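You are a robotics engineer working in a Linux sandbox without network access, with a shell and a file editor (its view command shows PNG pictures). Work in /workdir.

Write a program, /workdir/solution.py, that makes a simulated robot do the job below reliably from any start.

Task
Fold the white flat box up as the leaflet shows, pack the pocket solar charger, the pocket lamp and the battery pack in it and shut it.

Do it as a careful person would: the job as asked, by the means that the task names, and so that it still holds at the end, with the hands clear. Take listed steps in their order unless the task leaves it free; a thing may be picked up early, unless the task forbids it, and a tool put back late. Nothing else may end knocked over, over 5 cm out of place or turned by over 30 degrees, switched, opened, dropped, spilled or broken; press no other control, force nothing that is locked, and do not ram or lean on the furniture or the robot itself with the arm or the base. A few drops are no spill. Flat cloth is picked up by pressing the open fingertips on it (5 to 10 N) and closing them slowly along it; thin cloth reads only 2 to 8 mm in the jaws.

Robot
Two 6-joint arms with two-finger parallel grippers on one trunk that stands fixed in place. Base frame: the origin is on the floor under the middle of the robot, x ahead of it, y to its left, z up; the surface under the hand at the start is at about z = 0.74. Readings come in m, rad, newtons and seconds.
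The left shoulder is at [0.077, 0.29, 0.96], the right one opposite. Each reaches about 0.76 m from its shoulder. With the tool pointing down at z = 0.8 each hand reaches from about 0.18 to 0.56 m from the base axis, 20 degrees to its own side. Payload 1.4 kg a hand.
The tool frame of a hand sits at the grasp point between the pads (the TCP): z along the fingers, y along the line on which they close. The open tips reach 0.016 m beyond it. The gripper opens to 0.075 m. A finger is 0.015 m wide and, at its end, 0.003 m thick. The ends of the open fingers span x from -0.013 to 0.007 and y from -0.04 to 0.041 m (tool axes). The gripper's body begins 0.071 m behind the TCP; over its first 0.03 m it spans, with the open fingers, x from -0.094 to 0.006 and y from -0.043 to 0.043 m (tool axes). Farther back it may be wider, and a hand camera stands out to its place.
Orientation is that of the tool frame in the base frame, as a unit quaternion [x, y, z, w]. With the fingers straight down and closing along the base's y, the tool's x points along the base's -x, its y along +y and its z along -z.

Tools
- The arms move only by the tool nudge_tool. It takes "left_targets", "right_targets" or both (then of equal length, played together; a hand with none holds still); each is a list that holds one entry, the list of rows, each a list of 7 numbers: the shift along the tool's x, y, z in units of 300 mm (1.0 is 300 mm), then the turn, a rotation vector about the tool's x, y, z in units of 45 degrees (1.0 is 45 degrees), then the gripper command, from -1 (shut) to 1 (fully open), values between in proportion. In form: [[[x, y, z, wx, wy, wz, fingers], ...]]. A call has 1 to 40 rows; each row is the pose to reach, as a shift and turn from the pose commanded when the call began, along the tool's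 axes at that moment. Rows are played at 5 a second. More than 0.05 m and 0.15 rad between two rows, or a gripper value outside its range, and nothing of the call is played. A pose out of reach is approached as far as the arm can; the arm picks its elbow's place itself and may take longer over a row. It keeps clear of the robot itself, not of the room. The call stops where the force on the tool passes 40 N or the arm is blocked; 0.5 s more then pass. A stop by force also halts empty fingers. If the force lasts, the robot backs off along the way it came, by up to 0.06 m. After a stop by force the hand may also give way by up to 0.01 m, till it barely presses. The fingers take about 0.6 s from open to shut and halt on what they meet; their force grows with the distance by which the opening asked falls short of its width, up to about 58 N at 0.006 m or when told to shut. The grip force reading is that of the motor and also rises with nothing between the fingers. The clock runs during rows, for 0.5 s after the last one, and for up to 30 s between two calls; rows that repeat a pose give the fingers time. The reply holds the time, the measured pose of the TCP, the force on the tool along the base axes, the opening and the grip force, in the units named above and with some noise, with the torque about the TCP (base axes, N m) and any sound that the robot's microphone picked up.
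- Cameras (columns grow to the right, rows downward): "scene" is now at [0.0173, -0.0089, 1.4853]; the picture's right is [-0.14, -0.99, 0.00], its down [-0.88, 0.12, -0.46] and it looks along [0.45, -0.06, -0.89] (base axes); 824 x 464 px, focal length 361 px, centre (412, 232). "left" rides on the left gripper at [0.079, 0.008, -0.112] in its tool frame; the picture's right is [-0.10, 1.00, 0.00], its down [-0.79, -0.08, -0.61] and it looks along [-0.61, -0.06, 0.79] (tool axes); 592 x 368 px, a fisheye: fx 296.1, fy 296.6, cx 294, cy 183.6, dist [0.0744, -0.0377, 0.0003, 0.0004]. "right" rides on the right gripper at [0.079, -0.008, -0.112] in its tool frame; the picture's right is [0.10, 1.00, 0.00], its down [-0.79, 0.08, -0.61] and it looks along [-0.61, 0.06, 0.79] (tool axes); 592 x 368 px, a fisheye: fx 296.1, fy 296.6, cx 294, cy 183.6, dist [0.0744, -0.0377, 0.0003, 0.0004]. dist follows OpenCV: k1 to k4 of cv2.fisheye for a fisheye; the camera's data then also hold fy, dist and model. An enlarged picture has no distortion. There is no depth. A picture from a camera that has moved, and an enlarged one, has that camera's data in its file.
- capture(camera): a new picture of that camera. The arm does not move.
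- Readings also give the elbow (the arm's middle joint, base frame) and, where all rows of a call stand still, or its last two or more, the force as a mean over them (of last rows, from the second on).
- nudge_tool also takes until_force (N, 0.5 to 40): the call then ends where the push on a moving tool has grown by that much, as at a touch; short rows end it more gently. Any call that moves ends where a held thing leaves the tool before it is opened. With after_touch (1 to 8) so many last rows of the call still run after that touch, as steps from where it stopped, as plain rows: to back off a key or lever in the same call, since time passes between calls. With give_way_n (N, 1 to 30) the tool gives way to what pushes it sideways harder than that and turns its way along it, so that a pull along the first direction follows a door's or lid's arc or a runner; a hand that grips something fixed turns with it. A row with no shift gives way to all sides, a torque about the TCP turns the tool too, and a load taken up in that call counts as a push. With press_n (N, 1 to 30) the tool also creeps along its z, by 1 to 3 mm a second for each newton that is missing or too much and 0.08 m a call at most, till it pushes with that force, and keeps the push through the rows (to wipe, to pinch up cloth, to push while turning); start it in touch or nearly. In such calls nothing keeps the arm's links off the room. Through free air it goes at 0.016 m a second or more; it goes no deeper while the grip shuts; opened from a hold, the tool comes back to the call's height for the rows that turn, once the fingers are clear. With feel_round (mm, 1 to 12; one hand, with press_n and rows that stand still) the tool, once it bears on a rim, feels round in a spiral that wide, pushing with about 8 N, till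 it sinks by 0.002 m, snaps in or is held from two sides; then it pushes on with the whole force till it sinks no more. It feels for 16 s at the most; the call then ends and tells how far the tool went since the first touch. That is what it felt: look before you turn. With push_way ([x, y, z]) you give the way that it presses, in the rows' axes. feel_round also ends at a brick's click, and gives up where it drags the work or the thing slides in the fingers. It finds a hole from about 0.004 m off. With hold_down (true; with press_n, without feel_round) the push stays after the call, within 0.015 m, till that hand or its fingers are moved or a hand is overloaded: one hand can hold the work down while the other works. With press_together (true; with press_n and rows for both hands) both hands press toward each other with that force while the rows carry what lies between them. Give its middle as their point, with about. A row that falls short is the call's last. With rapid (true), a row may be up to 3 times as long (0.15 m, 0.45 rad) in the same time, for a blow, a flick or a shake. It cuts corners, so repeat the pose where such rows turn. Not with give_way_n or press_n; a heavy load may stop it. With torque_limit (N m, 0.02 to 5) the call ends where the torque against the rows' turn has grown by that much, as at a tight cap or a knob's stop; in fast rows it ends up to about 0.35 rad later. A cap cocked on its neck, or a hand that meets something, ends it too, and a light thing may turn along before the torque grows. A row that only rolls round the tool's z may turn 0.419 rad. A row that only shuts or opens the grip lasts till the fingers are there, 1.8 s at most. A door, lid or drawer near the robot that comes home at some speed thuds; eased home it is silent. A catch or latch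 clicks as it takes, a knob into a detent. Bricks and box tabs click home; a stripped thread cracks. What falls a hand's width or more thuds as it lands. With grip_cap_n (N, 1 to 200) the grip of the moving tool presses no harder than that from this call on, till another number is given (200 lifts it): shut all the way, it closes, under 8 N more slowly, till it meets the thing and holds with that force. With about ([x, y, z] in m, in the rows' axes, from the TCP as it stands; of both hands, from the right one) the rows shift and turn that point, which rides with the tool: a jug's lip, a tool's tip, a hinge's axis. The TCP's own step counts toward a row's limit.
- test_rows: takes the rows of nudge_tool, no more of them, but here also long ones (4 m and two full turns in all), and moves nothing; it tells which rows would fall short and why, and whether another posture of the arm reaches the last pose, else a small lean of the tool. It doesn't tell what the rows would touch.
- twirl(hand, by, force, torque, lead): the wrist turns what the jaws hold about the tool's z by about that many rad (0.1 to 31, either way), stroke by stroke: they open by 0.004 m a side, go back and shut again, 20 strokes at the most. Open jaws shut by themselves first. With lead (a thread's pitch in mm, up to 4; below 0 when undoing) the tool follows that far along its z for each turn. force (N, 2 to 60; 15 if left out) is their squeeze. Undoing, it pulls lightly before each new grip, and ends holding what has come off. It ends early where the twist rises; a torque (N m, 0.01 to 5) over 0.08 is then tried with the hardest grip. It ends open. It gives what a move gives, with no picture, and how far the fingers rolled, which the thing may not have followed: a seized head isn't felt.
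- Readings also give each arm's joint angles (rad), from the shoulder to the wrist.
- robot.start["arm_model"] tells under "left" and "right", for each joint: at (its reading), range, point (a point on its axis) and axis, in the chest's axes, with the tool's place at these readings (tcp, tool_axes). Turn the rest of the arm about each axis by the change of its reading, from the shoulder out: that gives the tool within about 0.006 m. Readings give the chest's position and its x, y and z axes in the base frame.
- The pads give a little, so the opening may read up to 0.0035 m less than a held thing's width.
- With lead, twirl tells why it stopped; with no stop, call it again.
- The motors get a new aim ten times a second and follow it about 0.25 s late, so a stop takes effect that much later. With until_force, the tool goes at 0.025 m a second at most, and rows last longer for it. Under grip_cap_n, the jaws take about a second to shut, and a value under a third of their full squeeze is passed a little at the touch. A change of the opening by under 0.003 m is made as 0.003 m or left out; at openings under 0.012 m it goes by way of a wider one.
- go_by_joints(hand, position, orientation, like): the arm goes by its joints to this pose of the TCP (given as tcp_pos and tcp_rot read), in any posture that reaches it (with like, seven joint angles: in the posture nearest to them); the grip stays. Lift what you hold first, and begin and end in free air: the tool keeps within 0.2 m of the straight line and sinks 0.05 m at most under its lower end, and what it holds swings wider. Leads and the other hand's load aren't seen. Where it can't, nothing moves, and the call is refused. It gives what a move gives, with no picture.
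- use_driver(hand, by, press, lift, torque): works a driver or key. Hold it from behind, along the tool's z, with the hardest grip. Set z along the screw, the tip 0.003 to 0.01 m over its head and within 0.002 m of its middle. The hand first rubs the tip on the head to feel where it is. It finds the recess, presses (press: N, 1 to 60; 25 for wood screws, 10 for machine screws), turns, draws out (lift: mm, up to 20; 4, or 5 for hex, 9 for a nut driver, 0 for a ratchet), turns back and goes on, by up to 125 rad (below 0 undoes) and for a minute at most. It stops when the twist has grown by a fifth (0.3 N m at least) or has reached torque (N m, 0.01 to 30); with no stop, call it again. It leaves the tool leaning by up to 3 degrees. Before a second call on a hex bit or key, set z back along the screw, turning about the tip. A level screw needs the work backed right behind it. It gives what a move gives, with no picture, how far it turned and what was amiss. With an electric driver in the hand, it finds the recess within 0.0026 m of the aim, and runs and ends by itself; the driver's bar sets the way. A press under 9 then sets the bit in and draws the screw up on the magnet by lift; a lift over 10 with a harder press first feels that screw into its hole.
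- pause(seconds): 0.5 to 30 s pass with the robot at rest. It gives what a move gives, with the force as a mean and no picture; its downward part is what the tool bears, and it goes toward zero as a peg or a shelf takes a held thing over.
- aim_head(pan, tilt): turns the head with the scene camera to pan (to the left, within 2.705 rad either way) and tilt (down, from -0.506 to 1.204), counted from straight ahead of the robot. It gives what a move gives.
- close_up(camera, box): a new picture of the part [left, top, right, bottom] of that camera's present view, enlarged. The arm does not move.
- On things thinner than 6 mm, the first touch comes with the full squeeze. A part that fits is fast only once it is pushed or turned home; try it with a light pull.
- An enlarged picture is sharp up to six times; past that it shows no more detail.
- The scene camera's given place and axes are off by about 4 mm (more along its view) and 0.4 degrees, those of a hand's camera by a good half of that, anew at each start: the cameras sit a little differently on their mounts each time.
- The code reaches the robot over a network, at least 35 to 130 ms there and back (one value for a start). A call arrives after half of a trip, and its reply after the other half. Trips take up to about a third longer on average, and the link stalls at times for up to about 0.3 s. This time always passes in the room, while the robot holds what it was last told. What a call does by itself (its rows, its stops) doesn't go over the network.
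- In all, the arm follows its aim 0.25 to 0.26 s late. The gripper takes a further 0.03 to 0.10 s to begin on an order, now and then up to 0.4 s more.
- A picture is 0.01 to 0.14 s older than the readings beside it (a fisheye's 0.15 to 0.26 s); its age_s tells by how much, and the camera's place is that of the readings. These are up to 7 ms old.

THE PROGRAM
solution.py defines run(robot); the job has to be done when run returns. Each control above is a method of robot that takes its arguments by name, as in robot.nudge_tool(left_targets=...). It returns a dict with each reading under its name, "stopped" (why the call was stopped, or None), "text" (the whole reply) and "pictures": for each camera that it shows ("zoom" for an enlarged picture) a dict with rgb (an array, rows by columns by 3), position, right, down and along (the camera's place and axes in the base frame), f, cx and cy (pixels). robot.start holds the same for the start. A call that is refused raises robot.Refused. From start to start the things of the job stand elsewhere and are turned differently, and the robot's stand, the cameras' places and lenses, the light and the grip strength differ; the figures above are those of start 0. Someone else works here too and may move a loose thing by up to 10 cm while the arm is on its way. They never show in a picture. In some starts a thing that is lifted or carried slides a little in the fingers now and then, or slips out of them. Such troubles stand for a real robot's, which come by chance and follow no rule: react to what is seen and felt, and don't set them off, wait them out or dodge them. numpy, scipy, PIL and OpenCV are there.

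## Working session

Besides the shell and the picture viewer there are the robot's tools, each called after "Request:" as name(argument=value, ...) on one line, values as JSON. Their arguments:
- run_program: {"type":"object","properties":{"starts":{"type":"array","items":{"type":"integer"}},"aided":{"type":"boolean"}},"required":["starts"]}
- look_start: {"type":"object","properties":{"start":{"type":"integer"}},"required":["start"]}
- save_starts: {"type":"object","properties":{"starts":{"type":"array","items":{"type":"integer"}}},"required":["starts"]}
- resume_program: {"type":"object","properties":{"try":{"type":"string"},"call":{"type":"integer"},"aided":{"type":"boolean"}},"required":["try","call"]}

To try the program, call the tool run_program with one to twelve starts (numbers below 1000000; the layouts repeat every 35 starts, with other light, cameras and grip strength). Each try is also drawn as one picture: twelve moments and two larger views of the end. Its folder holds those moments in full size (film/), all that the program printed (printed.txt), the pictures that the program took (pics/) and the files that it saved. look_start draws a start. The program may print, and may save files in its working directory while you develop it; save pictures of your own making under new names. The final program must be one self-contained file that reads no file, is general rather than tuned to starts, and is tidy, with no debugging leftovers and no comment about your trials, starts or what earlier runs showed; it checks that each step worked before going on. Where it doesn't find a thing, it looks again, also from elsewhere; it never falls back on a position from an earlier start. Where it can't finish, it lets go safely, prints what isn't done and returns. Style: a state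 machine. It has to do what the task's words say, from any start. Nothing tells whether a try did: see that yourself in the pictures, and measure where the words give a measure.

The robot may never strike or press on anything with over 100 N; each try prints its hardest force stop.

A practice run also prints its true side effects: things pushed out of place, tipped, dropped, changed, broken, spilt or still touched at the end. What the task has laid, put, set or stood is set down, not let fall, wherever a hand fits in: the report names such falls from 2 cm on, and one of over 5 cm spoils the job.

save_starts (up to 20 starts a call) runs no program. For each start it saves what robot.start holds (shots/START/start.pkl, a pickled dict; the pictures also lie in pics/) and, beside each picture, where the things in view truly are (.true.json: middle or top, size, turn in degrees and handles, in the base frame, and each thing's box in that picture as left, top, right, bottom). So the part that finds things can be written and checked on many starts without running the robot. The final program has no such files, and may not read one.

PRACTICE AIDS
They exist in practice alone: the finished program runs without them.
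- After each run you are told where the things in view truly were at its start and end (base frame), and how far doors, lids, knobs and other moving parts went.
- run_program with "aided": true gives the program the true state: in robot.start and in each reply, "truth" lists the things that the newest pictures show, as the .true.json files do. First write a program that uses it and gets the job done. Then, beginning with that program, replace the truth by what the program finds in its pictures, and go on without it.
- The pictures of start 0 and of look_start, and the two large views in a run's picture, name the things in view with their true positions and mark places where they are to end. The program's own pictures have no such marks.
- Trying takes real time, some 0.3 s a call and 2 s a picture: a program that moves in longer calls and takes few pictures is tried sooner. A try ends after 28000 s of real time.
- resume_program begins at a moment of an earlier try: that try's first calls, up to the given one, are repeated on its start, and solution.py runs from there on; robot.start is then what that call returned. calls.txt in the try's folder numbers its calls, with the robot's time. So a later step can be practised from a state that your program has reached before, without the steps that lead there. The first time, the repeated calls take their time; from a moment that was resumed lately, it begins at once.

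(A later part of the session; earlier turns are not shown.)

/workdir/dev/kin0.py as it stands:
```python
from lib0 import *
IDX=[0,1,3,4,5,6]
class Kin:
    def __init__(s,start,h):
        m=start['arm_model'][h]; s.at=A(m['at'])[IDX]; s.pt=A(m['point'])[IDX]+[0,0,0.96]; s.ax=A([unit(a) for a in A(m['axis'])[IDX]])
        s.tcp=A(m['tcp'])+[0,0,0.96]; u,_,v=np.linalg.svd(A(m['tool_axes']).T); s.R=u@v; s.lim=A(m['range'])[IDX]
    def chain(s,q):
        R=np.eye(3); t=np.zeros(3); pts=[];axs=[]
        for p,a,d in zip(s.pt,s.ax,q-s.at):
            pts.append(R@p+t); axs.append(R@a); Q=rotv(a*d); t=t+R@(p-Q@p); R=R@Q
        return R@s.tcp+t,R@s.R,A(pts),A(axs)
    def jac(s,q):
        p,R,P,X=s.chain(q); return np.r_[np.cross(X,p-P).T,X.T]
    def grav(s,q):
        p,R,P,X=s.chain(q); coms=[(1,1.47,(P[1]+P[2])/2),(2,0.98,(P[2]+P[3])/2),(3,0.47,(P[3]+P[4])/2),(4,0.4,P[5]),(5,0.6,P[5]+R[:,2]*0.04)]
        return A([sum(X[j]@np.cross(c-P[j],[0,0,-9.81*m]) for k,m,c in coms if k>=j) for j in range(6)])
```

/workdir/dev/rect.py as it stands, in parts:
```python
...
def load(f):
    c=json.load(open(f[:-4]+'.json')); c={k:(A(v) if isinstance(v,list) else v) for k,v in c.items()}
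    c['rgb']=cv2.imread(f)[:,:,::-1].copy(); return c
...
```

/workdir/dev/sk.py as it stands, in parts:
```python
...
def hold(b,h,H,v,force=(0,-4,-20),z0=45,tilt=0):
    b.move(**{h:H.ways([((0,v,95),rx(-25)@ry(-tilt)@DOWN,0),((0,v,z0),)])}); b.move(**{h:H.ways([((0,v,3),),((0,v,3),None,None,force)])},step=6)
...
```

```bash
cd /workdir; for e in 19 23 24 25 26 29; do echo "## e$e"; grep -v '^import\|^from' dev/e$e.py; done; for r in 033 035 038; do echo "## $r"; cut -c1-260 runs/${r}_start63/printed.txt | tail -22; done
```

```text
## e19
def f(b):
    b.move(left=[Way(vec(330,230,870),DOWN)],right=[Way(vec(330,-260,870),DOWN)]); b.look()
    shift(b,'left','pocket solar charger',(300,165,0),48); park(b,'left'); b.look()
    shift(b,'left','pocket lamp',(400,172,0),34); park(b,'left'); b.look()
    for s in (-1,1):
        o=HAND[-s]; press(b,o,(0,10,3),rx(-25)@DOWN,(0,-4,-20),s); side(b,s); leave(b,o)
        if s<0: park(b,o); b.go('right',[((0,-60,90),rx(25)@DOWN)])
    park(b,'right')
    R=ry(0)@rx(-4)@DOWN
    b.go('left',[((0,99,90),R,40),((0,99,25),),(None,None,0),(),(),()])
    b.go('left',[((10,150,25),)],step=15); b.go('left',[(None,None,40),(),(),((10,150,90),)]); park(b,'left'); b.look(); b.find(); print(b.box.x,b.box.y,b.box.yaw); b.ck('sides')
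    for s in (1,-1):
        o=HAND[-s]; press(b,o,(-15,60,3),rx(-15)@DOWN,(0,0,-12),s); ear(b,s,-1); ear(b,s,1,top=140 if s>0 else 135); leave(b,o); park(b,HAND[s]); park(b,o)
    b.look(); print(b.ang()); b.ck('ears')
run=exp(f)
## e23
W=lambda lean,roll=0:ry(-lean)@rx(roll)@rz(90)@DOWN
def f(b):
    b.find(); h='left'; K=('fw','wt','iw','rfe','rs'); go=lambda w,**kw:b.go(h,w,**kw); v=-8; push=11
    carry(b,'left',(385,-50,-90),1); b.ck('B')
    press(b,'right',(32,-8,3),ry(35)@rx(10)@rz(90)@DOWN,(-4,0,-20))
    R=W(5,0)
    go([((-162,v,100),R,0),((-162,v,12),)]); b.ck('start')
    go([((-162,v,-1),R,0,(0,0,-2)),((-153,v,-1),R,0,(1,0,-3)),((-151,v,-1),R,0,(5,0,-4)),((-149,v,-1),R,0,(push,0,-3))],step=4); b.rep(h,'edge',*K)
    lift=lambda z,f,g=0,R=R:((-55-np.sqrt(94**2-z*z),v,z),R,0,(f,0,g))
    go([lift(z,push,2) for z in (2,5,9,14)]); b.rep(h,'lift',*K)
    go([lift(20,10,1),lift(28,9,1)]); b.rep(h,'lift',*K)
    go([lift(36,8,1),lift(46,6,1,W(10,0))]); b.rep(h,'lift',*K)
    go([lift(56,5,1,W(15,0)),lift(66,4,0,W(20,0))]); b.rep(h,'lift',*K)
    def arc(a,f=3,r=78,R=W(25)):
        n=vec(sind(a),0,cosd(a)); return (vec(-56.5-r*cosd(a),v,1.5+r*sind(a))-n*4,R,0,n*f)
    go([arc(60,r=82),arc(75),arc(90)],step=15); b.rep(h,'up',*K); b.look(); b.ck('up')
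    go([arc(100,7)],step=8); b.rep(h,'more',*K)
    def top(a,f=8,r=31):
        n=vec(cosd(a),0,-sind(a)); return (vec(-55+r*sind(a),v,50+r*cosd(a))-n*4,W(25-a/8),0,n*f)
    for a in (30,50,70,90,110): go([top(a)],step=8); b.rep(h,a,*K)
    b.look(); b.wait(5); go([((-30,v,80),W(10))]); b.rep(h,'off',*K); b.look(); b.ck('over')
run=exp(f,'026_start63:ears')
## e24
W=lambda lean,roll=0:ry(-lean)@rx(roll)@rz(90)@DOWN
def f(b):
    b.find(); h='left'; K=('fw','wt','iw','rfe','rs'); go=lambda w,**kw:b.go(h,w,**kw); v=-8
    b.go('right',[((-59,-64,90),W(0),30),((-59,-64,28),),(None,None,0),(),(),()]); b.go('right',[((-59,-64,54),)],step=10)
    R=W(35); go([((-175,v,100),R,0),((-170,v,10),)]); b.look(); print([(k,b.box.local(vec(*b.truth[k]['centre'])*1000)) for k in ('inner wall','white flat box')],b.ang(*K))
    go([((-165,v,0),R,0,(0,0,-1)),((-140,v,0),R,0,(1,0,-1))],step=8); b.rep(h,'under',*K)
    b.go('right',[((-59,-64,30),),(),(None,None,30),(),(),((-59,-64,90),)],step=12)
    press(b,'right',(32,-8,3),ry(35)@rx(10)@rz(90)@DOWN,(-4,0,-20)); b.look(); b.rep(h,'held',*K); b.ck('under')
    def arc(a,f=3,r=78,R=W(30)):
        n=vec(sind(a),0,cosd(a)); return (vec(-56.5-r*cosd(a),v,1.5+r*sind(a))-n*4,R,0,n*f)
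    go([arc(15,r=80),arc(30),arc(45)],step=12); b.rep(h,'up',*K)
    go([arc(60),arc(75),arc(90)],step=15); b.rep(h,'up',*K); b.look(); b.ck('up')
    go([arc(100,7)],step=8); b.rep(h,'more',*K)
    def top(a,f=8,r=31):
        n=vec(cosd(a),0,-sind(a)); return (vec(-55+r*sind(a),v,50+r*cosd(a))-n*4,W(30-a/8),0,n*f)
    for a in (30,50,70,90,110): go([top(a)],step=8); b.rep(h,a,*K)
    b.look(); b.wait(5); go([((-30,v,80),W(10))]); b.rep(h,'off',*K); b.look(); b.ck('over')
run=exp(f,'032_start63:B')
## e25
W=lambda lean,roll=0:ry(-lean)@rx(roll)@rz(90)@DOWN
def f(b):
    b.find(); h='left'; K=('fw','wt','iw','rfe','rs'); go=lambda w,**kw:b.go(h,w,**kw); v=-3
    def far(p,lean,gap,F): return (vec(*p)-(gap/2+1.5)*vec(cosd(lean),0,sind(lean)),W(lean),gap,F)
    def top(a,lean,f,r=32,gap=44):
        n=vec(cosd(a),0,-sind(a)); return far(vec(-55+r*sind(a),v,48+r*cosd(a))-n*3,lean,gap,n*f)
    go([top(-10,30,3,gap=g) for g in (10,20,32,44)]); b.rep(h,'open',*K)
    go([top(a,l,f) for a,l,f in ((10,28,5),(30,26,6),(50,24,7),(70,22,7))],step=8); b.rep(h,70,*K)
    go([top(90,20,7)],step=8); b.rep(h,90,*K)
    go([far((-22,v,35),15,44,(0,0,-7))],step=6); b.rep(h,'z35',*K)
    go([far((-22,v,20),8,44,(0,0,-6))],step=6); b.rep(h,'z20',*K); b.look()
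    for g,u,fz in ((36,-26,-5),(26,-34,-4),(16,-42,-2)): go([far((u,v,20),g/8,g,(0,0,fz)),(None,None,None,(0,0,fz))]); b.rep(h,g,*K)
    go([((-53,v,20),W(0),0),(),(),()]); b.rep(h,b.arms[h].width,*K); b.look(); b.wait(2)
    go([(None,None,36),(),()]); b.rep(h,'open',*K); go([((-53,v,90),)]); leave(b,'right'); park(b,h); park(b,'right'); b.look(); print(b.ang()); b.ck('front')
run=exp(f,'033_start63:up')
## e26
W=lambda lean,roll=0:ry(-lean)@rx(roll)@rz(90)@DOWN
def f(b):
    b.find(); h='left'; K=('fw','wt','iw','rfe','rs'); go=lambda w,**kw:b.go(h,w,**kw); v=-3
    def far(p,lean,gap,F): return (vec(*p)-(gap/2+1.5)*vec(cosd(lean),0,sind(lean)),W(lean),gap,F)
    def top(a,lean,f,r=32,gap=44):
        n=vec(cosd(a),0,-sind(a)); return far(vec(-55+r*sind(a),v,48+r*cosd(a))-n*3,lean,gap,n*f)
    go([top(-10,30,3,gap=g) for g in (10,20,32,44)]); b.rep(h,'open',*K)
    go([top(a,l,f) for a,l,f in ((10,28,5),(30,26,6),(50,24,7),(70,22,7))],step=8); b.rep(h,70,*K)
    go([top(90,20,7)],step=8); b.rep(h,90,*K)
    go([far((-22,v,35),15,44,(0,0,-7))],step=6); b.rep(h,'z35',*K)
    go([far((-22,v,20),8,44,(0,0,-6))],step=6); b.rep(h,'z20',*K); b.look()
    for g,u,fz in ((36,-26,-5),(26,-34,-4),(18,-40,-2)): go([far((u,v,20),g/8,g,(0,0,fz))])
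    b.ck('half')
    def rep(t):
        r=b.call('pause',seconds=2); print(r['left_gripper_force'],end=' '); b.rep(h,'%s w%.1f'%(t,b.arms[h].width),*K)
    go([((-47,v,14),W(0),22),((-47,v,8),W(0),22)]); rep('low')
    for g in (18,14): go([((-58+g/2,v,8),W(0),g)]); rep(g)
    go([((-52,v,8),W(0),0),(),(),()]); rep('shut'); rep('wait'); b.look(70,(-50,50,15))
    go([((-52,v,8),W(10),0)]); rep('back'); go([((-52,v,8),W(-8),0)]); rep('fwd')
    go([((-52,v,8),W(0),0,(0,0,-15))]); rep('down'); b.look(70,(-50,50,15))
    go([(),(None,None,36),(),()]); b.rep(h,'open',*K); go([((-53,v,90),)]); leave(b,'right'); park(b,h); park(b,'right'); b.look(); print(b.ang()); b.ck('front')
run=exp(f,'033_start63:up')
## e29
def f(b):
    b.find(); h='left'; K=('fw','wt','iw','rfe','rs'); go=lambda w,**kw:b.go(h,w,**kw); v=-3
    def rep(t):
        r=b.call('pause',seconds=1); b.rep(h,t,*K); return r
    b.wait(20); print(b.ang())
    go([((-50,v,90),DOWN,0)]); go([((-50,v,52),)]); rep('above')
    for F in (5,10,15,20,25,30): go([((-50,v,48),None,None,(F/12,0,-F))],step=4); r=rep(F)
    b.wait(5); go([((-50,v,48),),((-50,v,55),)]); rep('off'); leave(b,h); park(b,h); b.look(); print(b.ang()); b.ck('front')
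run=exp(f,'035_start63:front')
## 033
[('inner wall', array([-132. ,    3.3,   16. ])), ('white flat box', array([-2.1, -3. , 15. ]))] fw 1 wt 0 iw -0 rfe 87 rs 76
under (-141 -6 -0) F (1 -0 -1) fw 1 wt 0 iw -0 rfe 84 rs 76 box (6 -8 15) -5 7
held (-141 -6 -0) F (1 -0 -0) fw 5 wt 2 iw 2 rfe 78 rs 82 box (8 -10 1) -7 0
CK under call 88
up (-114 -8 56) F (3 1 1) fw 37 wt 9 iw 8 rfe 78 rs 82 box (8 -10 1) -7 0
up (-56 -12 82) F (3 2 -2) fw 81 wt 7 iw 6 rfe 87 rs 79 box (8 -10 1) -7 0
CK up call 91
more (-30 -4 90) F (4 1 -2) fw 92 wt 11 iw 10 rfe 99 rs 79 box (8 -10 1) -7 0
30 (-24 -5 87) F (3 1 -2) fw 93 wt 14 iw 12 rfe 106 rs 79 box (8 -10 1) -7 0
50 (-18 -6 79) F (2 -0 -4) fw 93 wt 26 iw 13 rfe 105 rs 79 box (8 -10 1) -7 0
70 (-19 -7 66) F (-1 -2 -5) fw 93 wt 42 iw 12 rfe 102 rs 78 box (8 -10 1) -7 0
90 (-20 -9 56) F (1 1 -7) fw 91 wt 57 iw 12 rfe 101 rs 82 box (8 -10 1) -7 0
110 (-29 -7 44) F (-2 -1 -7) fw 78 wt 94 iw 12 rfe 89 rs 90 box (8 -10 1) -7 0
off (-33 -10 79) F (1 -0 -0) fw 69 wt 64 iw 2 rfe 87 rs 87 box (8 -10 1) -7 0
CK over call 101
## 035
open (-73 -3 76) F (1 0 -1) fw 89 wt 6 iw 6 rfe 89 rs 79 
70 (-39 -4 54) F (-1 0 -6) fw 93 wt 49 iw 13 rfe 105 rs 79 
90 (-40 -4 43) F (-0 1 -5) fw 88 wt 71 iw 13 rfe 98 rs 85 
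z35 (-43 -3 27) F (1 1 -6) fw 87 wt 98 iw 14 rfe 90 rs 90 
z20 (-42 -4 20) F (0 1 -5) fw 88 wt 98 iw 30 rfe 90 rs 90 
CK half call 100
3.9 low w20.2 (-47 -3 19) F (1 1 -5) fw 90 wt 97 iw 59 rfe 90 rs 90 
13.1 18 w19.4 (-47 -3 20) F (-0 -0 -6) fw 90 wt 97 iw 61 rfe 90 rs 90 
31.5 14 w17.6 (-49 -2 20) F (1 -0 -5) fw 90 wt 90 iw 70 rfe 90 rs 90 
59.8 shut w8.4 (-53 -3 20) F (0 -0 -4) fw 90 wt 73 iw 107 rfe 90 rs 89 
59.8 wait w8.4 (-53 -3 20) F (0 1 -4) fw 90 wt 73 iw 107 rfe 90 rs 89 
60.4 back w10.6 (-53 -1 20) F (-2 -2 -6) fw 90 wt 67 iw 110 rfe 90 rs 89 
59.7 fwd w9.0 (-51 -3 25) F (4 2 -5) fw 91 wt 78 iw 102 rfe 90 rs 89 box (0 0 4) 0 3
60.2 down w8.4 (-54 -3 17) F (-1 -1 -17) fw 90 wt 76 iw 105 rfe 90 rs 89 
open (-52 -2 16) F (0 0 -1) fw 90 wt 76 iw 103 rfe 90 rs 89 
fw 90 wt 76 iw 103 rfe 90 rs 89 lfe 90 bw 0 ls 89 rbe 74 lbe 76 lid 0 rw 0 lw 0 fl 0
CK front call 123
## 038
fw 90 wt 76 iw 103 rfe 90 rs 89 lfe 90 bw 0 ls 89 rbe 74 lbe 76 lid 0 rw 0 lw 0 fl 0
above (-48 -5 51) F (0 -0 -1) fw 90 wt 76 iw 103 rfe 90 rs 89 
 TEXT heard: click, click
5 (-47 -7 47) F (-1 -0 -6) fw 89 wt 81 iw 98 rfe 90 rs 89 
10 (-47 -7 46) F (0 -1 -11) fw 89 wt 81 iw 98 rfe 90 rs 89 
15 (-46 -7 45) F (1 1 -15) fw 89 wt 82 iw 98 rfe 90 rs 89 
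20 (-45 -8 43) F (-0 -1 -18) fw 90 wt 86 iw 94 rfe 90 rs 89 
25 (-45 -8 42) F (-1 -0 -23) fw 90 wt 90 iw 89 rfe 90 rs 89 
30 (-45 -11 39) F (-0 -0 -27) fw 90 wt 91 iw 88 rfe 90 rs 89 
off (-48 -5 53) F (-1 -1 -0) fw 89 wt 91 iw 88 rfe 90 rs 89 
fw 89 wt 91 iw 88 rfe 90 rs 89 lfe 90 bw -0 ls 89 rbe 74 lbe 76 lid 0 rw 0 lw 0 fl 0
CK front call 145
```

```bash
cd /workdir; sed -n 60,200p dev/model0.py; cat dev/cal3.py; cat dev/rect.py | head -30; python3 - <<'EOF'
import pickle
S=pickle.load(open('shots/28/start.pkl','rb')); print([k for k in S]); print({k:(v if k!='rgb' else v.shape) for k,v in S['pictures']['left'].items()}); print({k:(v if k!='rgb' else v.shape) for k,v in S['pictures']['scene'].items()})
EOF
```

```text
    d=pr[:,:-4]-pr[:,4:]; d=d*(pr[:,:-4]>thr*0.9); tt=ts[2:-2]
    k=np.argmax(d*(1-0.3*(tt/rng)**2),1); k=np.clip(k,1,len(tt)-2); i=np.arange(len(k))
    a,b,c=d[i,k-1],d[i,k],d[i,k+1]; off=tt[k]+0.5*np.clip(0.5*(a-c)/np.minimum(a-2*b+c,-1e-3),-1,1)
    H,W=g.shape; q=uv+nrm*off[:,None]
    ok=(b>thr*0.15)&(q[:,0]>3)&(q[:,0]<W-3)&(q[:,1]>3)&(q[:,1]<H-3)
    if mask is not None: ok&=bil(mask,q)<0.5
    return off,ok
def fitcam(c,C,Rb,x0=None,rngs=(30,22,15,10,6,4,2.5,2),mask=None,prior=(0.03,0.15)):
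    g=cv2.GaussianBlur(c['rgb'].min(2).astype(np.float32),(0,0),0.6); thr=0.6*np.percentile(g,97)
    x=np.zeros(6) if x0 is None else x0.copy()
    N=ON@Rb.T; T=np.cross(N,[0,0,1]); P0=C+OP@Rb.T
    for rng in rngs:
        cc=moved(c,x); P=P0.copy(); P[:,2]-=TH*0.6*(((cc['position']-P0)*N).sum(1)>0)
        uv=project(cc,P); t=project(cc,P+T*1e-3)-uv; n=np.c_[t[:,1],-t[:,0]]; n/=np.linalg.norm(n,axis=1)[:,None]
        n*=np.sign(((project(cc,P+N*1e-3)-uv)*n).sum(1))[:,None]
        off,ok=edges(g,uv,n,rng,thr,mask)
        J=np.stack([((project(moved(c,x+e*1e-5),P)-uv)*n).sum(1)/1e-5 for e in np.eye(6)],1)
        dx=np.zeros(6); W=np.diag([prior[0]**-2]*3+[prior[1]**-2]*3)
        for it in range(8):
            r=off-J@dx; s=max(rng*0.25*(1 if it>2 else 3),0.4); w=ok/(1+(r/s)**2)**2
            H=J.T@(J*w[:,None])+W; dx=np.linalg.solve(H,J.T@(w*off)-W@x)
        x+=dx
    inl=ok&(abs(r)<1)
    return x,inl.sum(),np.sqrt(np.mean(r[inl]**2)),np.linalg.inv(H)
def draw(c,C,Rb):
    im=c['rgb'].copy()
    for u,v in project(c,C+OP@Rb.T): cv2.circle(im,(int((u-.5)*8),int((v-.5)*8)),6,(255,0,0),-1,shift=3)
    return im
import sys; sys.path.insert(0,'/workdir/dev')
from kin0 import *
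from scipy.optimize import least_squares
for run in ('005_start28','005_start63'):
    start,res=pickle.load(open(f'runs/{run}/res.pkl','rb'))
    for h in ('left','right'):
        K=Kin(start,h); D=[(A(r[h+'_joint angles'])[IDX],A(r[h+'_tcp_pos']),Rot.from_quat(r[h+'_tcp_rot']).as_matrix(),pt,Rt) for hh,r,pt,Rt,n in res if hh==h and n>130]
        G=A([K.grav(d[0]) for d in D]); Q=A([d[0] for d in D]); Qm=Q.mean(0)
        for mode in ['scale','base','base+scale','sign']:
            def f(x):
                o=[]
                for (q,p,R,pt,Rt),g in zip(D,G):
                    dq=x[:6]+(x[12:18]*(q-Qm) if 'scale' in mode else 0)+(x[12:18]*np.tanh(g/0.05) if 'sign' in mode else 0)
                    a,Aa,_,_=K.chain(q); b,B,_,_=K.chain(q+dq)
                    if 'base' in mode:
                        Rb=rotv(x[21:24]); b=K.pt[0]+Rb@(b-K.pt[0])+x[18:21]; B=Rb@B
                    Rm=B@Aa.T@R; pm=p+b-a
                    o.append(np.r_[(pm+Rm@x[6:9]-pt)*1000,np.degrees(logr(Rm@rotv(x[9:12])@Rt.T))*5])
                return np.r_[np.ravel(o),x[:6]/0.1,x[6:9]/0.005,x[9:12]/0.005,x[12:18]/0.05,x[18:21]/0.02,x[21:]/0.05]
            s=least_squares(f,np.zeros(24),loss='soft_l1'); r=s.fun[:-24].reshape(-1,6)
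            print(run[-2:],h[0],mode,'dq',np.degrees(s.x[:6]).round(1),'m',(s.x[6:9]*1000).round(1),'k',np.degrees(s.x[12:18]).round(1),'b',(s.x[18:21]*1000).round(1),np.degrees(s.x[21:]).round(1),'res',(np.median(abs(r),0)*1.48).round(1))
import json,cv2,numpy as np,sys
sys.path.insert(0,'/workdir/dev')
from lib0 import *
def load(f):
    c=json.load(open(f[:-4]+'.json')); c={k:(A(v) if isinstance(v,list) else v) for k,v in c.items()}
    c['rgb']=cv2.imread(f)[:,:,::-1].copy(); return c
def project(c,P):
    d=A(P)-c['position']; x=d@c['right']; y=d@c['down']; z=d@c['along']
    if c.get('model')=='fisheye':
        r=np.hypot(x,y); t=np.arctan2(r,z); k=c['dist']; t2=t*t
        s=t*(1+t2*(k[0]+t2*(k[1]+t2*(k[2]+t2*k[3]))))/np.maximum(r,1e-9)
        return np.stack([c['cx']+c['f']*x*s,c['cy']+c['fy']*y*s],-1)
    return np.stack([c['cx']+c['f']*x/z,c['cy']+c['f']*y/z],-1)
if __name__=='__main__':
    S=0.00025; yaw=-2.3; C=A([0.402,-0.12,0.743])
    us=np.arange(0.27,-0.18,-S); vs=np.arange(0.16,-0.16,-S)
    U,V=np.meshgrid(us,vs,indexing='ij'); P=C+np.stack([U,V,0*U],-1)@rz(yaw).T
    acc=np.zeros(U.shape+(3,)); w=np.zeros(U.shape)
    for n in range(2,8):
        c=load(f'runs/004_start0/pics/00{n}_zoom.png'); uv=(project(c,P)-0.5).astype(np.float32)
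        im=cv2.remap(c['rgb'],uv[...,0],uv[...,1],cv2.INTER_LINEAR)
        m=(uv[...,0]>1)&(uv[...,0]<822)&(uv[...,1]>1)&(uv[...,1]<462)
        acc+=im*m[...,None]; w+=m
    im=(acc/np.maximum(w,1)[...,None]).astype(np.uint8)
    cv2.imwrite('pics/rect.png',im[:,:,::-1])
    g=im.min(2); m=(g>125).astype(np.uint8)
    cs,hh=cv2.findContours(m,cv2.RETR_CCOMP,cv2.CHAIN_APPROX_NONE)
    for c in cs:
        if cv2.contourArea(c)>1200:
            p=cv2.approxPolyDP(c,2.5,True)[:,0]
['stopped', 'text', 'clock', 'left_tcp_pos', 'left_tcp_rot', 'left_ft_force', 'left_wrist_torque', 'left_grip_width', 'left_gripper_force', 'left_joint angles', 'left_elbow', 'right_tcp_pos', 'right_tcp_rot', 'right_ft_force', 'right_wrist_torque', 'right_grip_width', 'right_gripper_force', 'right_joint angles', 'right_elbow', 'chest position', 'chest axes', 'head pan, tilt', 'pictures', 'arm_model']
{'position': array([0.264 , 0.2047, 1.085 ]), 'right': array([ 0.0957,  0.9954, -0.0086]), 'down': array([ 0.7835, -0.0699,  0.6174]), 'along': array([ 0.6139, -0.0659, -0.7866]), 'f': 296.1, 'cx': 294.0, 'cy': 183.6, 'fy': 296.6, 'dist': array([ 0.0744, -0.0377,  0.0003,  0.0004]), 'model': 'fisheye', 'age_s': 0.202, 'rgb': (368, 592, 3)}
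{'position': array([ 0.0146, -0.0135,  1.4836]), 'right': array([-0.2171, -0.9761,  0.    ]), 'down': array([-0.8797,  0.1957, -0.4334]), 'along': array([ 0.4231, -0.0941, -0.9012]), 'f': 300.1, 'cx': 412.0, 'cy': 232.0, 'age_s': 0.031, 'rgb': (464, 824, 3)}
```

View /workdir/pics/s0.png

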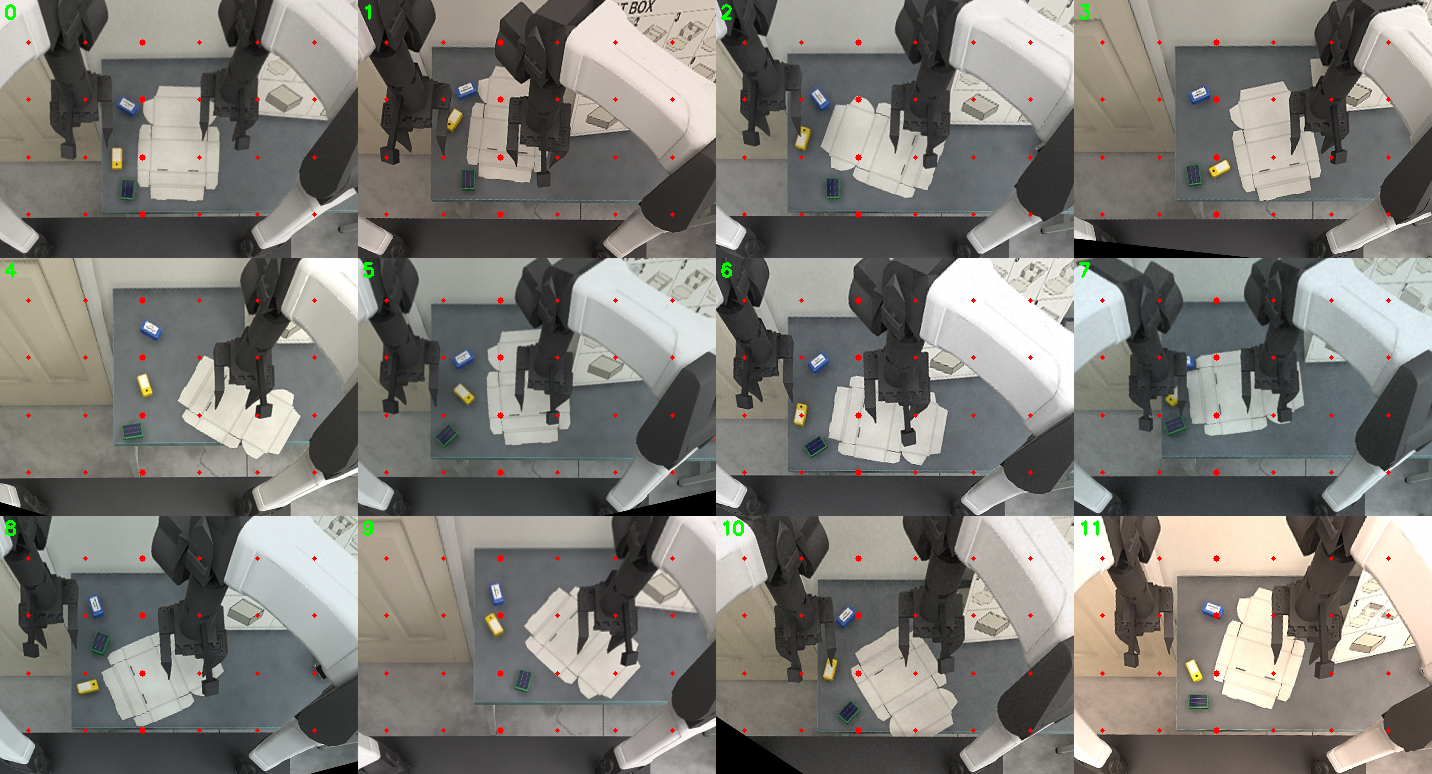

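```bash
cd /workdir; ls runs/026_start63/pics/*.png runs/032_start63/pics/*.png runs/038_start63/pics/*.png runs/075_start63/pics/*.png runs/081_start63/pics/*.png runs/076_start63/pics/*.png | tr '\n' ' '; cat dev/mont.py
```

```text
runs/026_start63/pics/000_left.png runs/026_start63/pics/000_right.png runs/026_start63/pics/000_scene.png runs/026_start63/pics/002_zoom.png runs/026_start63/pics/011_zoom.png runs/026_start63/pics/020_zoom.png runs/026_start63/pics/061_zoom.png runs/026_start63/pics/100_zoom.png runs/032_start63/pics/102_zoom.png runs/032_start63/pics/107_zoom.png runs/032_start63/pics/118_zoom.png runs/032_start63/pics/125_zoom.png runs/032_start63/pics/129_zoom.png runs/038_start63/pics/158_zoom.png runs/038_start63/pics/183_zoom.png runs/075_start63/pics/241_zoom.png runs/075_start63/pics/349_zoom.png runs/075_start63/pics/374_zoom.png runs/075_start63/pics/379_zoom.png runs/076_start63/pics/458_zoom.png runs/081_start63/pics/351_zoom.png runs/081_start63/pics/371_zoom.png runs/081_start63/pics/392_zoom.png import sys,glob
from PIL import Image, ImageDraw
# usage: mont.py out cols width files...
out,cols,w=sys.argv[1],int(sys.argv[2]),int(sys.argv[3]); fs=sys.argv[4:]
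ims=[Image.open(f).convert('RGB') for f in fs]
h=int(w*464/824); rows=(len(ims)+cols-1)//cols
M=Image.new('RGB',(w*cols,h*rows))
for k,(f,im) in enumerate(zip(fs,ims)):
    s=min(w/im.width,h/im.height); im=im.resize((int(im.width*s),int(im.height*s)),Image.LANCZOS)
    ImageDraw.Draw(im).text((3,3),f.split('/')[-1][:-4],fill=(255,255,0))
    M.paste(im,((k%cols)*w,(k//cols)*h))
M.save(out)
```

```bash
cd /workdir; python3 dev/mont.py pics/a.png 3 560 runs/026_start63/pics/020_zoom.png runs/026_start63/pics/061_zoom.png runs/026_start63/pics/100_zoom.png runs/032_start63/pics/102_zoom.png runs/038_start63/pics/183_zoom.png runs/075_start63/pics/349_zoom.png runs/081_start63/pics/371_zoom.png runs/076_start63/pics/458_zoom.png runs/081_start63/pics/392_zoom.png
```

```text
(no output)
```

View /workdir/pics/a.png

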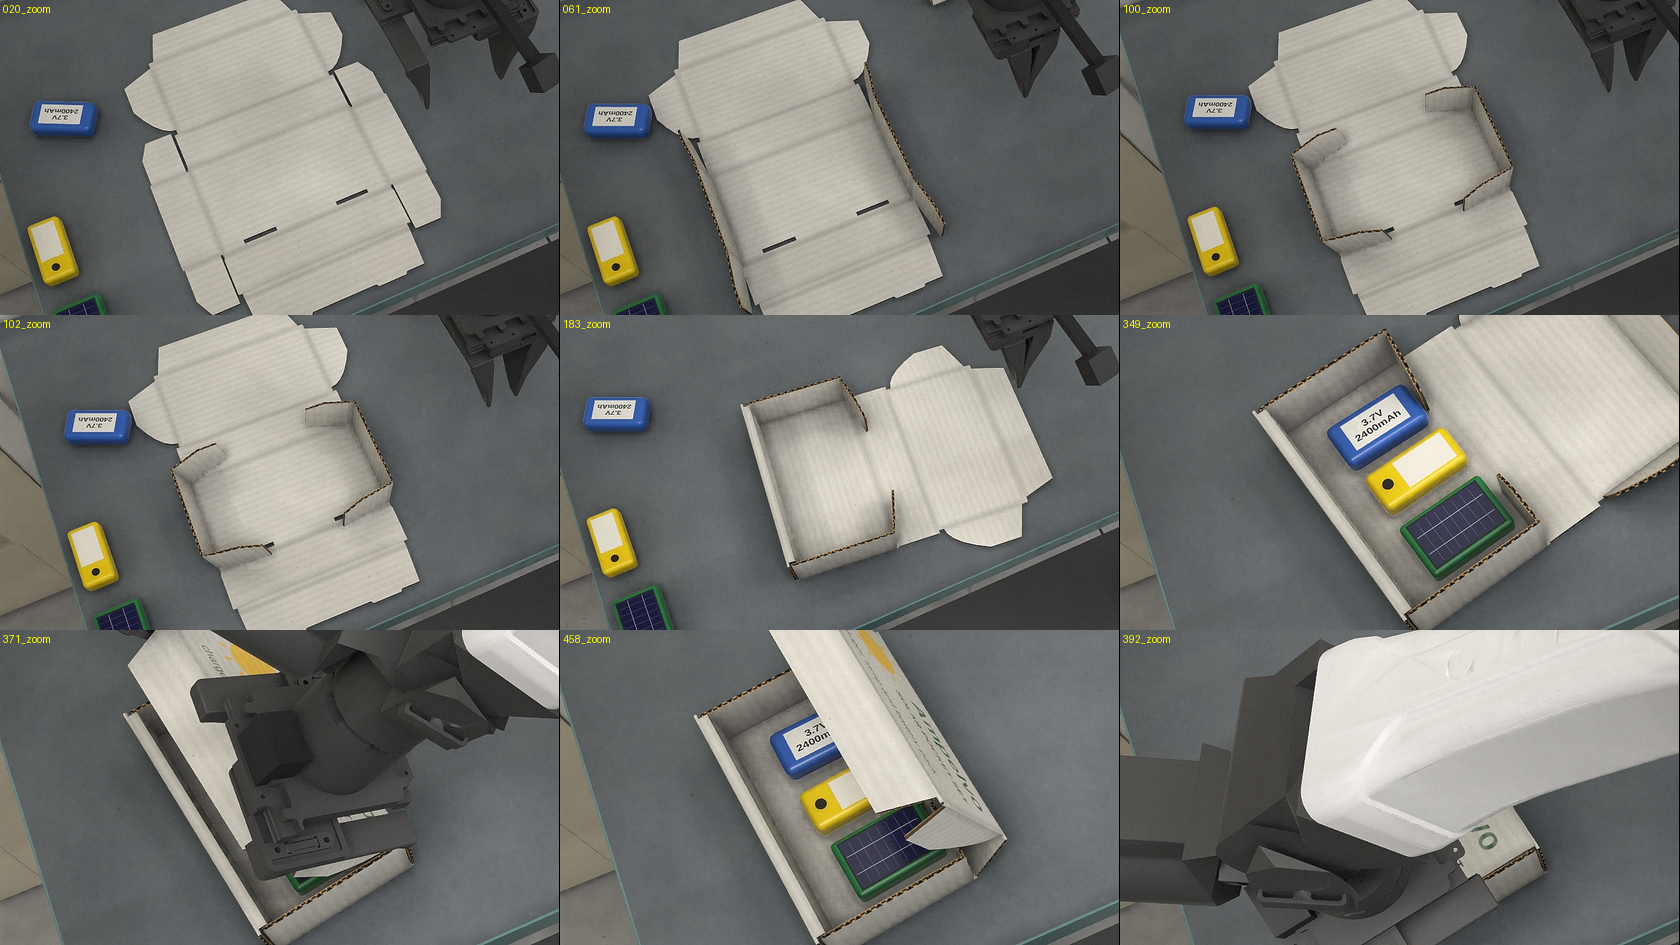

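```bash
mkdir -p /workdir/parts; cd /workdir; cat > parts/10_base.py <<'EOF'
"""Fold a flat mailer box, pack three things in it and shut it.

Lengths are in millimetres, angles in degrees and forces in newtons unless a name says otherwise. Places are in
the robot's base frame, with z counted from the table top. The box has its own frame: u runs from the middle of
its floor toward the lid, and v to the left of that.
"""
import itertools
import re
from collections import namedtuple

import cv2
import numpy as np
from scipy import ndimage, optimize, sparse
from scipy.sparse.csgraph import dijkstra
from scipy.spatial.transform import Rotation

TABLE = np.array([0, 0, 740.0])
HANDS = ("left", "right")
OTHER = {"left": "right", "right": "left"}


class Trouble(Exception):
    """A step did not go as planned."""


# ---------------------------------------------------------------------------------------------------- geometry

def vec(*a):
    return np.array(a, float)


def unit(v):
    return np.asarray(v, float) / np.linalg.norm(v)


def turn(rotvec):
    return cv2.Rodrigues(np.asarray(rotvec, float))[0]


def turn_of(matrix):
    return Rotation.from_matrix(matrix).as_rotvec()


def rx(degrees):
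    return turn([np.radians(degrees), 0, 0])


def ry(degrees):
    return turn([0, np.radians(degrees), 0])


def rz(degrees):
    return turn([0, 0, np.radians(degrees)])


def cosd(degrees):
    return np.cos(np.radians(degrees))


def sind(degrees):
    return np.sin(np.radians(degrees))


def wrap(degrees):
    return (degrees + 180) % 360 - 180


def up(height):
    return vec(0, 0, height)


MIRROR = np.diag([1.0, -1.0, 1.0])
TIP = up(16)


def tool(heading, tilt=0, lean=0):
    """A hand that points down with its camera toward heading, tipped that way by tilt and toward -y by lean."""
    return rx(lean) @ rz(heading) @ ry(tilt) @ rx(180)


Way = namedtuple("Way", "p R gap force", defaults=(None, None, None, (0, 0, 0)))
Way.__doc__ = "Fingertip place, hand orientation, opening and push. None keeps the former value."


class Frame:
    """A place on the table with a heading. With side = 1 its y axis is mirrored."""

    def __init__(self, x, y, yaw, side=-1):
        self.pose = vec(x, y, yaw)
        self.origin = vec(x, y, 0)
        self.flip = MIRROR if side > 0 else np.eye(3)
        self.axes = rz(yaw) @ self.flip

    def outer(self, p):
        return self.origin + np.asarray(p, float) @ self.axes.T

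    def inner(self, p):
        return (p - self.origin) @ self.axes

    def ways(self, ways):
        return [Way(None if w.p is None else self.outer(w.p), None if w.R is None else self.axes @ w.R @ self.flip,
                    w.gap, self.axes @ vec(*w.force)) for w in ways]


def spins(poses):
    """The rotation matrices of many poses (x, y, yaw)."""
    return Rotation.from_rotvec(np.radians(poses[:, 2:]) * up(1)).as_matrix()


def placed(poses, points):
    """The points of a frame, for many poses of that frame."""
    return np.asarray(points, float) @ spins(poses).transpose(0, 2, 1) + (poses * (1, 1, 0))[:, None]


# ---------------------------------------------------------------------------------------------------- the arms

class Arm:
    """One arm: its kinematics, the errors of its readings, what it was last told and what it last read."""

    JOINTS = [0, 1, 3, 4, 5, 6]
    STIFFNESS = vec(80, 80, 80, 10, 10, 10) * 1000
    FRICTION = vec(3.5, 5, 3, 3.5, 4, 3.5) / 1000

    def __init__(self, name, start):
        model = start["arm_model"][name]
        chest = np.array(start["chest position"]) * 1000 - TABLE
        self.name = name
        self.home = np.array(model["at"])[self.JOINTS]
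        self.points = np.array(model["point"])[self.JOINTS] * 1000 + chest
        self.axes = np.array([unit(a) for a in np.array(model["axis"])[self.JOINTS]])
        self.limits = np.array(model["range"])[self.JOINTS]
        self.tcp = np.array(model["tcp"]) * 1000 + chest
        u, _, v = np.linalg.svd(np.array(model["tool_axes"]).T)
        self.tool = u @ v
        self.errors = np.zeros(18)
        self.read(start)
        self.gap = self.width
        self.restart()

    def read(self, reply):
        self.read_p = np.array(reply[self.name + "_tcp_pos"]) * 1000 - TABLE
        self.read_R = Rotation.from_quat(reply[self.name + "_tcp_rot"]).as_matrix()
        self.read_q = np.array(reply[self.name + "_joint angles"])[self.JOINTS]
        self.push = -np.array(reply[self.name + "_ft_force"])
        self.width = reply[self.name + "_grip_width"] * 1000

    def restart(self):
        """Take the measured pose as the commanded one, as the robot does after a stop."""
        self.told = (self.read_p, self.read_R)
        self.q = self.joints()
        self.heading = np.zeros(6)
        self.aim = Way(*self.true_tip(self.q), self.gap, np.zeros(3))

    def anchor(self):
        """Commands are relative and drift: in free air, take up what the readings differ from the plan."""
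        p, R = self.chain(self.q)[:2]
        self.told = (self.told[0] + 0.8 * (self.read_p - p), turn(0.8 * turn_of(self.read_R @ R.T)) @ self.told[1])

    def chain(self, q):
        R, t, points, axes = np.eye(3), np.zeros(3), [], []
        for point, axis, angle in zip(self.points, self.axes, q - self.home):
            points.append(R @ point + t)
            axes.append(R @ axis)
            step = turn(axis * angle)
            t, R = t + R @ (point - step @ point), R @ step
        return R @ self.tcp + t, R @ self.tool, np.array(points), np.array(axes)

    def inverse(self, p, R, q, offset=0):
        for _ in range(40):
            at, facing, points, axes = self.chain(q + offset)
            miss = np.r_[p - at, 200 * turn_of(R @ facing.T)]
            if np.linalg.norm(miss) < 0.02:
                break
            J = np.r_[np.cross(axes, at - points).T, 200 * axes.T]
            step = np.linalg.solve(J.T @ J + 10 * np.eye(6), J.T @ miss)
            q = np.clip(q + step * min(1, 0.4 / abs(step).max()), *self.limits.T)
        return q, np.linalg.norm(miss)

    def joints(self):
        return self.inverse(self.read_p, self.read_R, self.read_q)[0]

    def true_tip(self, q, errors=None):
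        """Errors: six joint offsets, shift and turn of the arm's foot, shift and turn of its camera."""
        e = self.errors if errors is None else errors
        p, R = self.chain(q + e[:6])[:2]
        mount, foot = turn(e[9:12]), self.points[0]
        return foot + e[6:9] + mount @ (p + R @ TIP - foot), mount @ R

    def tip(self):
        return self.true_tip(self.joints())

    def solve(self, p, R, q):
        e = self.errors
        mount, foot = turn(e[9:12]), self.points[0]
        return self.inverse(foot + mount.T @ (p - R @ TIP - e[6:9] - foot), mount.T @ R, q, e[:6])

    def plan(self, ways, step):
        """Commands that lead the fingertip through the ways, allowing for the joints' softness and friction."""
        commands, last, q, heading = [], self.aim, self.q, self.heading
        for way in ways:
            way = Way(*(np.asarray(old if new is None else new, float) for old, new in zip(last, way)))
            spin = turn_of(last.R.T @ way.R)
            n = int(np.ceil(max(np.linalg.norm(way.p - last.p) / step, np.linalg.norm(spin) / 0.135,
                                np.linalg.norm(way.force - last.force) / 5, 1) - 1e-9))
            for share in np.arange(1, n + 1) / n:
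                p, force = last.p + share * (way.p - last.p), last.force + share * (way.force - last.force)
                before = q
                q, miss = self.solve(p, last.R @ turn(spin * share), q)
                if miss > (6 if share == 1 else 30):
                    raise Trouble("the %s hand cannot reach %s" % (self.name, p.round()))
                heading = np.clip(heading + (q - before) / self.FRICTION, -1, 1)
                at, R, points, axes = self.chain(q)
                lead = np.cross(axes, at + R @ TIP - points) @ force / self.STIFFNESS + heading * self.FRICTION
                commands.append((*self.chain(np.clip(q + lead, *self.limits.T))[:2], float(way.gap)))
            last = way
        return commands, (last, q, heading)

    def rows(self, commands):
        p, R = self.told
        return [[*map(float, R.T @ (q - p) / 300), *map(float, turn_of(R.T @ S) / (np.pi / 4)),
                 float(np.clip(gap / 37.5 - 1, -1, 1))] for q, S, gap in commands]

    def posture(self, p, R):
        """For many fingertip poses: the degrees left to the nearest joint limit, and the arm's corners."""
        upper, fore, foot = 264, 252.3, self.points[0] + self.errors[6:9]
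        wrist = p - R @ vec(44, 0, 182.3)
        swing = np.arctan2(wrist[..., 1] - foot[1], wrist[..., 0] - foot[0])
        out = np.stack([np.cos(swing), np.sin(swing), 0 * swing], -1)
        across = np.cross(up(1), out)
        pitch = np.arctan2((R[..., 2] * out).sum(-1), R[..., 2, 2]) % (2 * np.pi)
        link = out * np.sin(pitch)[..., None] + up(1) * np.cos(pitch)[..., None]
        pivot = np.cross(across, link)
        knuckle, shoulder = wrist - 74 * link, foot + 20 * out + up(40.9)
        span = knuckle - shoulder
        bend = np.arccos(np.clip(((span ** 2).sum(-1) - upper ** 2 - fore ** 2) / (2 * upper * fore), -1, 1))
        lift = (np.arctan2((span * out).sum(-1), span[..., 2])
                - np.arctan2(fore * np.sin(bend), upper + fore * np.cos(bend)))
        q = np.stack([-swing, lift, bend + 0.2405, pitch - lift - bend - 0.2405,
                      np.arccos(np.clip(-(R[..., 2] * across).sum(-1), -1, 1)),
                      np.arctan2((R[..., 1] * pivot).sum(-1), (R[..., 0] * pivot).sum(-1))], -1) - self.errors[:6]
        room = np.minimum(np.minimum(q - self.limits[:, 0], self.limits[:, 1] - q).min(-1), (bend - 0.35) / 2)
        elbow = shoulder + upper * (out * np.sin(lift)[..., None] + up(1) * np.cos(lift)[..., None])
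        return np.degrees(room), (shoulder, elbow, knuckle, wrist, pivot)

    RADII = vec(9, 9, 15, 15, 38, 38, 33, 17, 10, 34, 34, 42, 36, 40, 45, 60, 50, 50, 55)

    def balls(self, p, R, gap, corners):
        """The middles of the balls that stand for the hand and the arm."""
        shoulder, elbow, knuckle, wrist, pivot = corners
        hand = vec((-3, gap / 2, -6), (-3, -gap / 2, -6), (-10, gap / 2, -32), (-10, -gap / 2, -32), (-25, 0, -85),
                   (-70, 0, -85), (-44, 0, -130), (85, 0, -136), (30, 0, -136))
        arm = [wrist + 10 * pivot, wrist - 45 * pivot] + [knuckle + k * (elbow - knuckle) for k in (0, .25, .5, .75)]
        arm += [elbow + k * (shoulder - elbow) for k in (0, .3, .6, .9)]
        return np.concatenate([p[..., None, :] + hand @ np.swapaxes(R, -1, -2), np.stack(arm, -2)], -2)

    def rest(self):
        """A pose beside the table's middle, out of the head camera's view of it."""
        side = np.sign(self.points[0][1])
        return Way(self.points[0] * (1, 1, 0) + vec(190, 165 * side, 190), tool(180 + 40 * side), 60)


def between(a, b, share):
    return a[0] + share * (b[0] - a[0]), a[1] @ turn(share * turn_of(a[1].T @ b[1])), b[2]


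def strides(a, b):
    return int(np.ceil(max(np.linalg.norm(b[0] - a[0]) / 49, np.linalg.norm(turn_of(a[1].T @ b[1])) / 0.148, 1)))


class Body:
    """Both arms behind one interface."""

    def __init__(self, robot):
        self.robot = robot
        self.arms = {h: Arm(h, robot.start) for h in HANDS}
        self.clicks = 0

    def call(self, name, **arguments):
        try:
            reply = getattr(self.robot, name)(**arguments)
        except self.robot.Refused as refusal:
            raise Trouble("%s was refused: %s" % (name, refusal))
        if "left_tcp_pos" in reply:
            for arm in self.arms.values():
                arm.read(reply)
        self.clicks += sum(line.count("click") for line in reply["text"].split("\n") if "heard" in line)
        return reply

    def wait(self, seconds):
        self.call("pause", seconds=seconds)

    def settle(self, hands):
        for _ in range(2):
            for h in hands:
                self.arms[h].anchor()
            self.move({h: [Way()] for h in hands})

    def move(self, ways, step=45):
        """Lead the fingertips through their ways together. A hand without ways keeps its pose and its push."""
        plans = {h: self.arms[h].plan(w, step) for h, w in ways.items() if w}
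        count = max(len(commands) for commands, _ in plans.values())
        standing = {h: (*arm.told, arm.gap) for h, arm in self.arms.items()}
        todo = {h: plans[h][0] + plans[h][0][-1:] * (count - len(plans[h][0])) for h in plans}
        stops = 0
        while count:
            rows, origin = {h: [] for h in todo}, []
            last = {h: self.arms[h].told for h in todo}
            for i in range(count):
                n = max(strides(last[h], todo[h][i]) for h in todo)
                far = max(np.linalg.norm(turn_of(self.arms[h].told[1].T @ todo[h][i][1])) for h in todo)
                if origin and (len(origin) + n > 40 or far > 2.9):
                    break
                for h in todo:
                    rows[h] += [between(last[h], todo[h][i], k / n) for k in range(1, n + 1)]
                    last[h] = todo[h][i]
                origin += [i] * n
            reply = self.call("nudge_tool", **{h + "_targets": [self.arms[h].rows(rows[h])] for h in rows})
            done = origin[-1] + 1
            for h in rows:
                self.arms[h].told, self.arms[h].gap = last[h][:2], last[h][2]
            if reply["stopped"] or "out of reach" in reply["text"]:
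                why = reply["stopped"] or "out of reach" + reply["text"].split("out of reach")[1].split("\n")[0]
                stops += 1
                if "force on the tool" not in why or stops > 1:
                    for arm in self.arms.values():
                        arm.restart()
                    raise Trouble(why)
                row = re.search(r"row (\d+)", why)
                done = origin[min(int(row.group(1)), len(origin)) - 1] if row else done - 1
                for h, arm in self.arms.items():
                    arm.told = (arm.read_p, arm.read_R)
                    todo.setdefault(h, [standing[h]] * count)
            todo, count = {h: commands[done:] for h, commands in todo.items()}, count - done
        for h, (_, state) in plans.items():
            self.arms[h].aim, self.arms[h].q, self.arms[h].heading = state
EOF
cat > parts/20_skills.py <<'EOF'


# ---------------------------------------------------------------------------------------------------- the skills
# A skill is a list of beats in the frame of the box. One hand works and the other may hold.

class Beat:
    """Ways for both hands, played together, and what follows them.

    step: the longest stride. settle: the hands are in free air and correct their place. wait: seconds for a crease
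    to take its set. grips: for a role, the least and the most that its jaws must then read.
    """

    def __init__(self, work=(), hold=(), step=45, settle=False, wait=0, **grips):
        self.ways = {"work": [Way(*w) for w in work], "hold": [Way(*w) for w in hold]}
        self.step, self.settle, self.wait, self.grips = step, settle, wait, grips


def within(frame, beats):
    return [Beat(*(frame.ways(w) for w in b.ways.values()), b.step, b.settle, b.wait, **b.grips) for b in beats]


def by_holder(beats):
    return [Beat((), b.ways["work"], b.step, b.settle, b.wait, **{"hold": g for g in b.grips.values()})
            for b in beats]


def mirrored(side, beats):
    return within(Frame(0, 0, 0, side), beats)


def still(rows, gap=None, force=(0, 0, 0)):
    return [(None, None, gap, force)] * rows


CARD, DOUBLE_WALL, EAR = (1.2, 4.5), (6, 12), (36.2, 41)


class WallGrip:
    """A pinch on an upright wall of the tray."""

    def __init__(self, u, v, R, width):
        self.p, self.R, self.width = vec(u, v, 26), R, width
        self.above = self.p - R[:, 2] * 30 / -R[2, 2]
        self.carry = Way(self.p + up(1.5), R)

    def take(self):
        return [Beat([(self.above + up(45), self.R, 34), (self.above,)], settle=True),
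                Beat([(self.p,)] + still(4, 0), step=15, work=None) if False else
                Beat([(self.p,)] + still(4, 0), step=15, **{})]
EOF
echo
```

```text
(no output)
```

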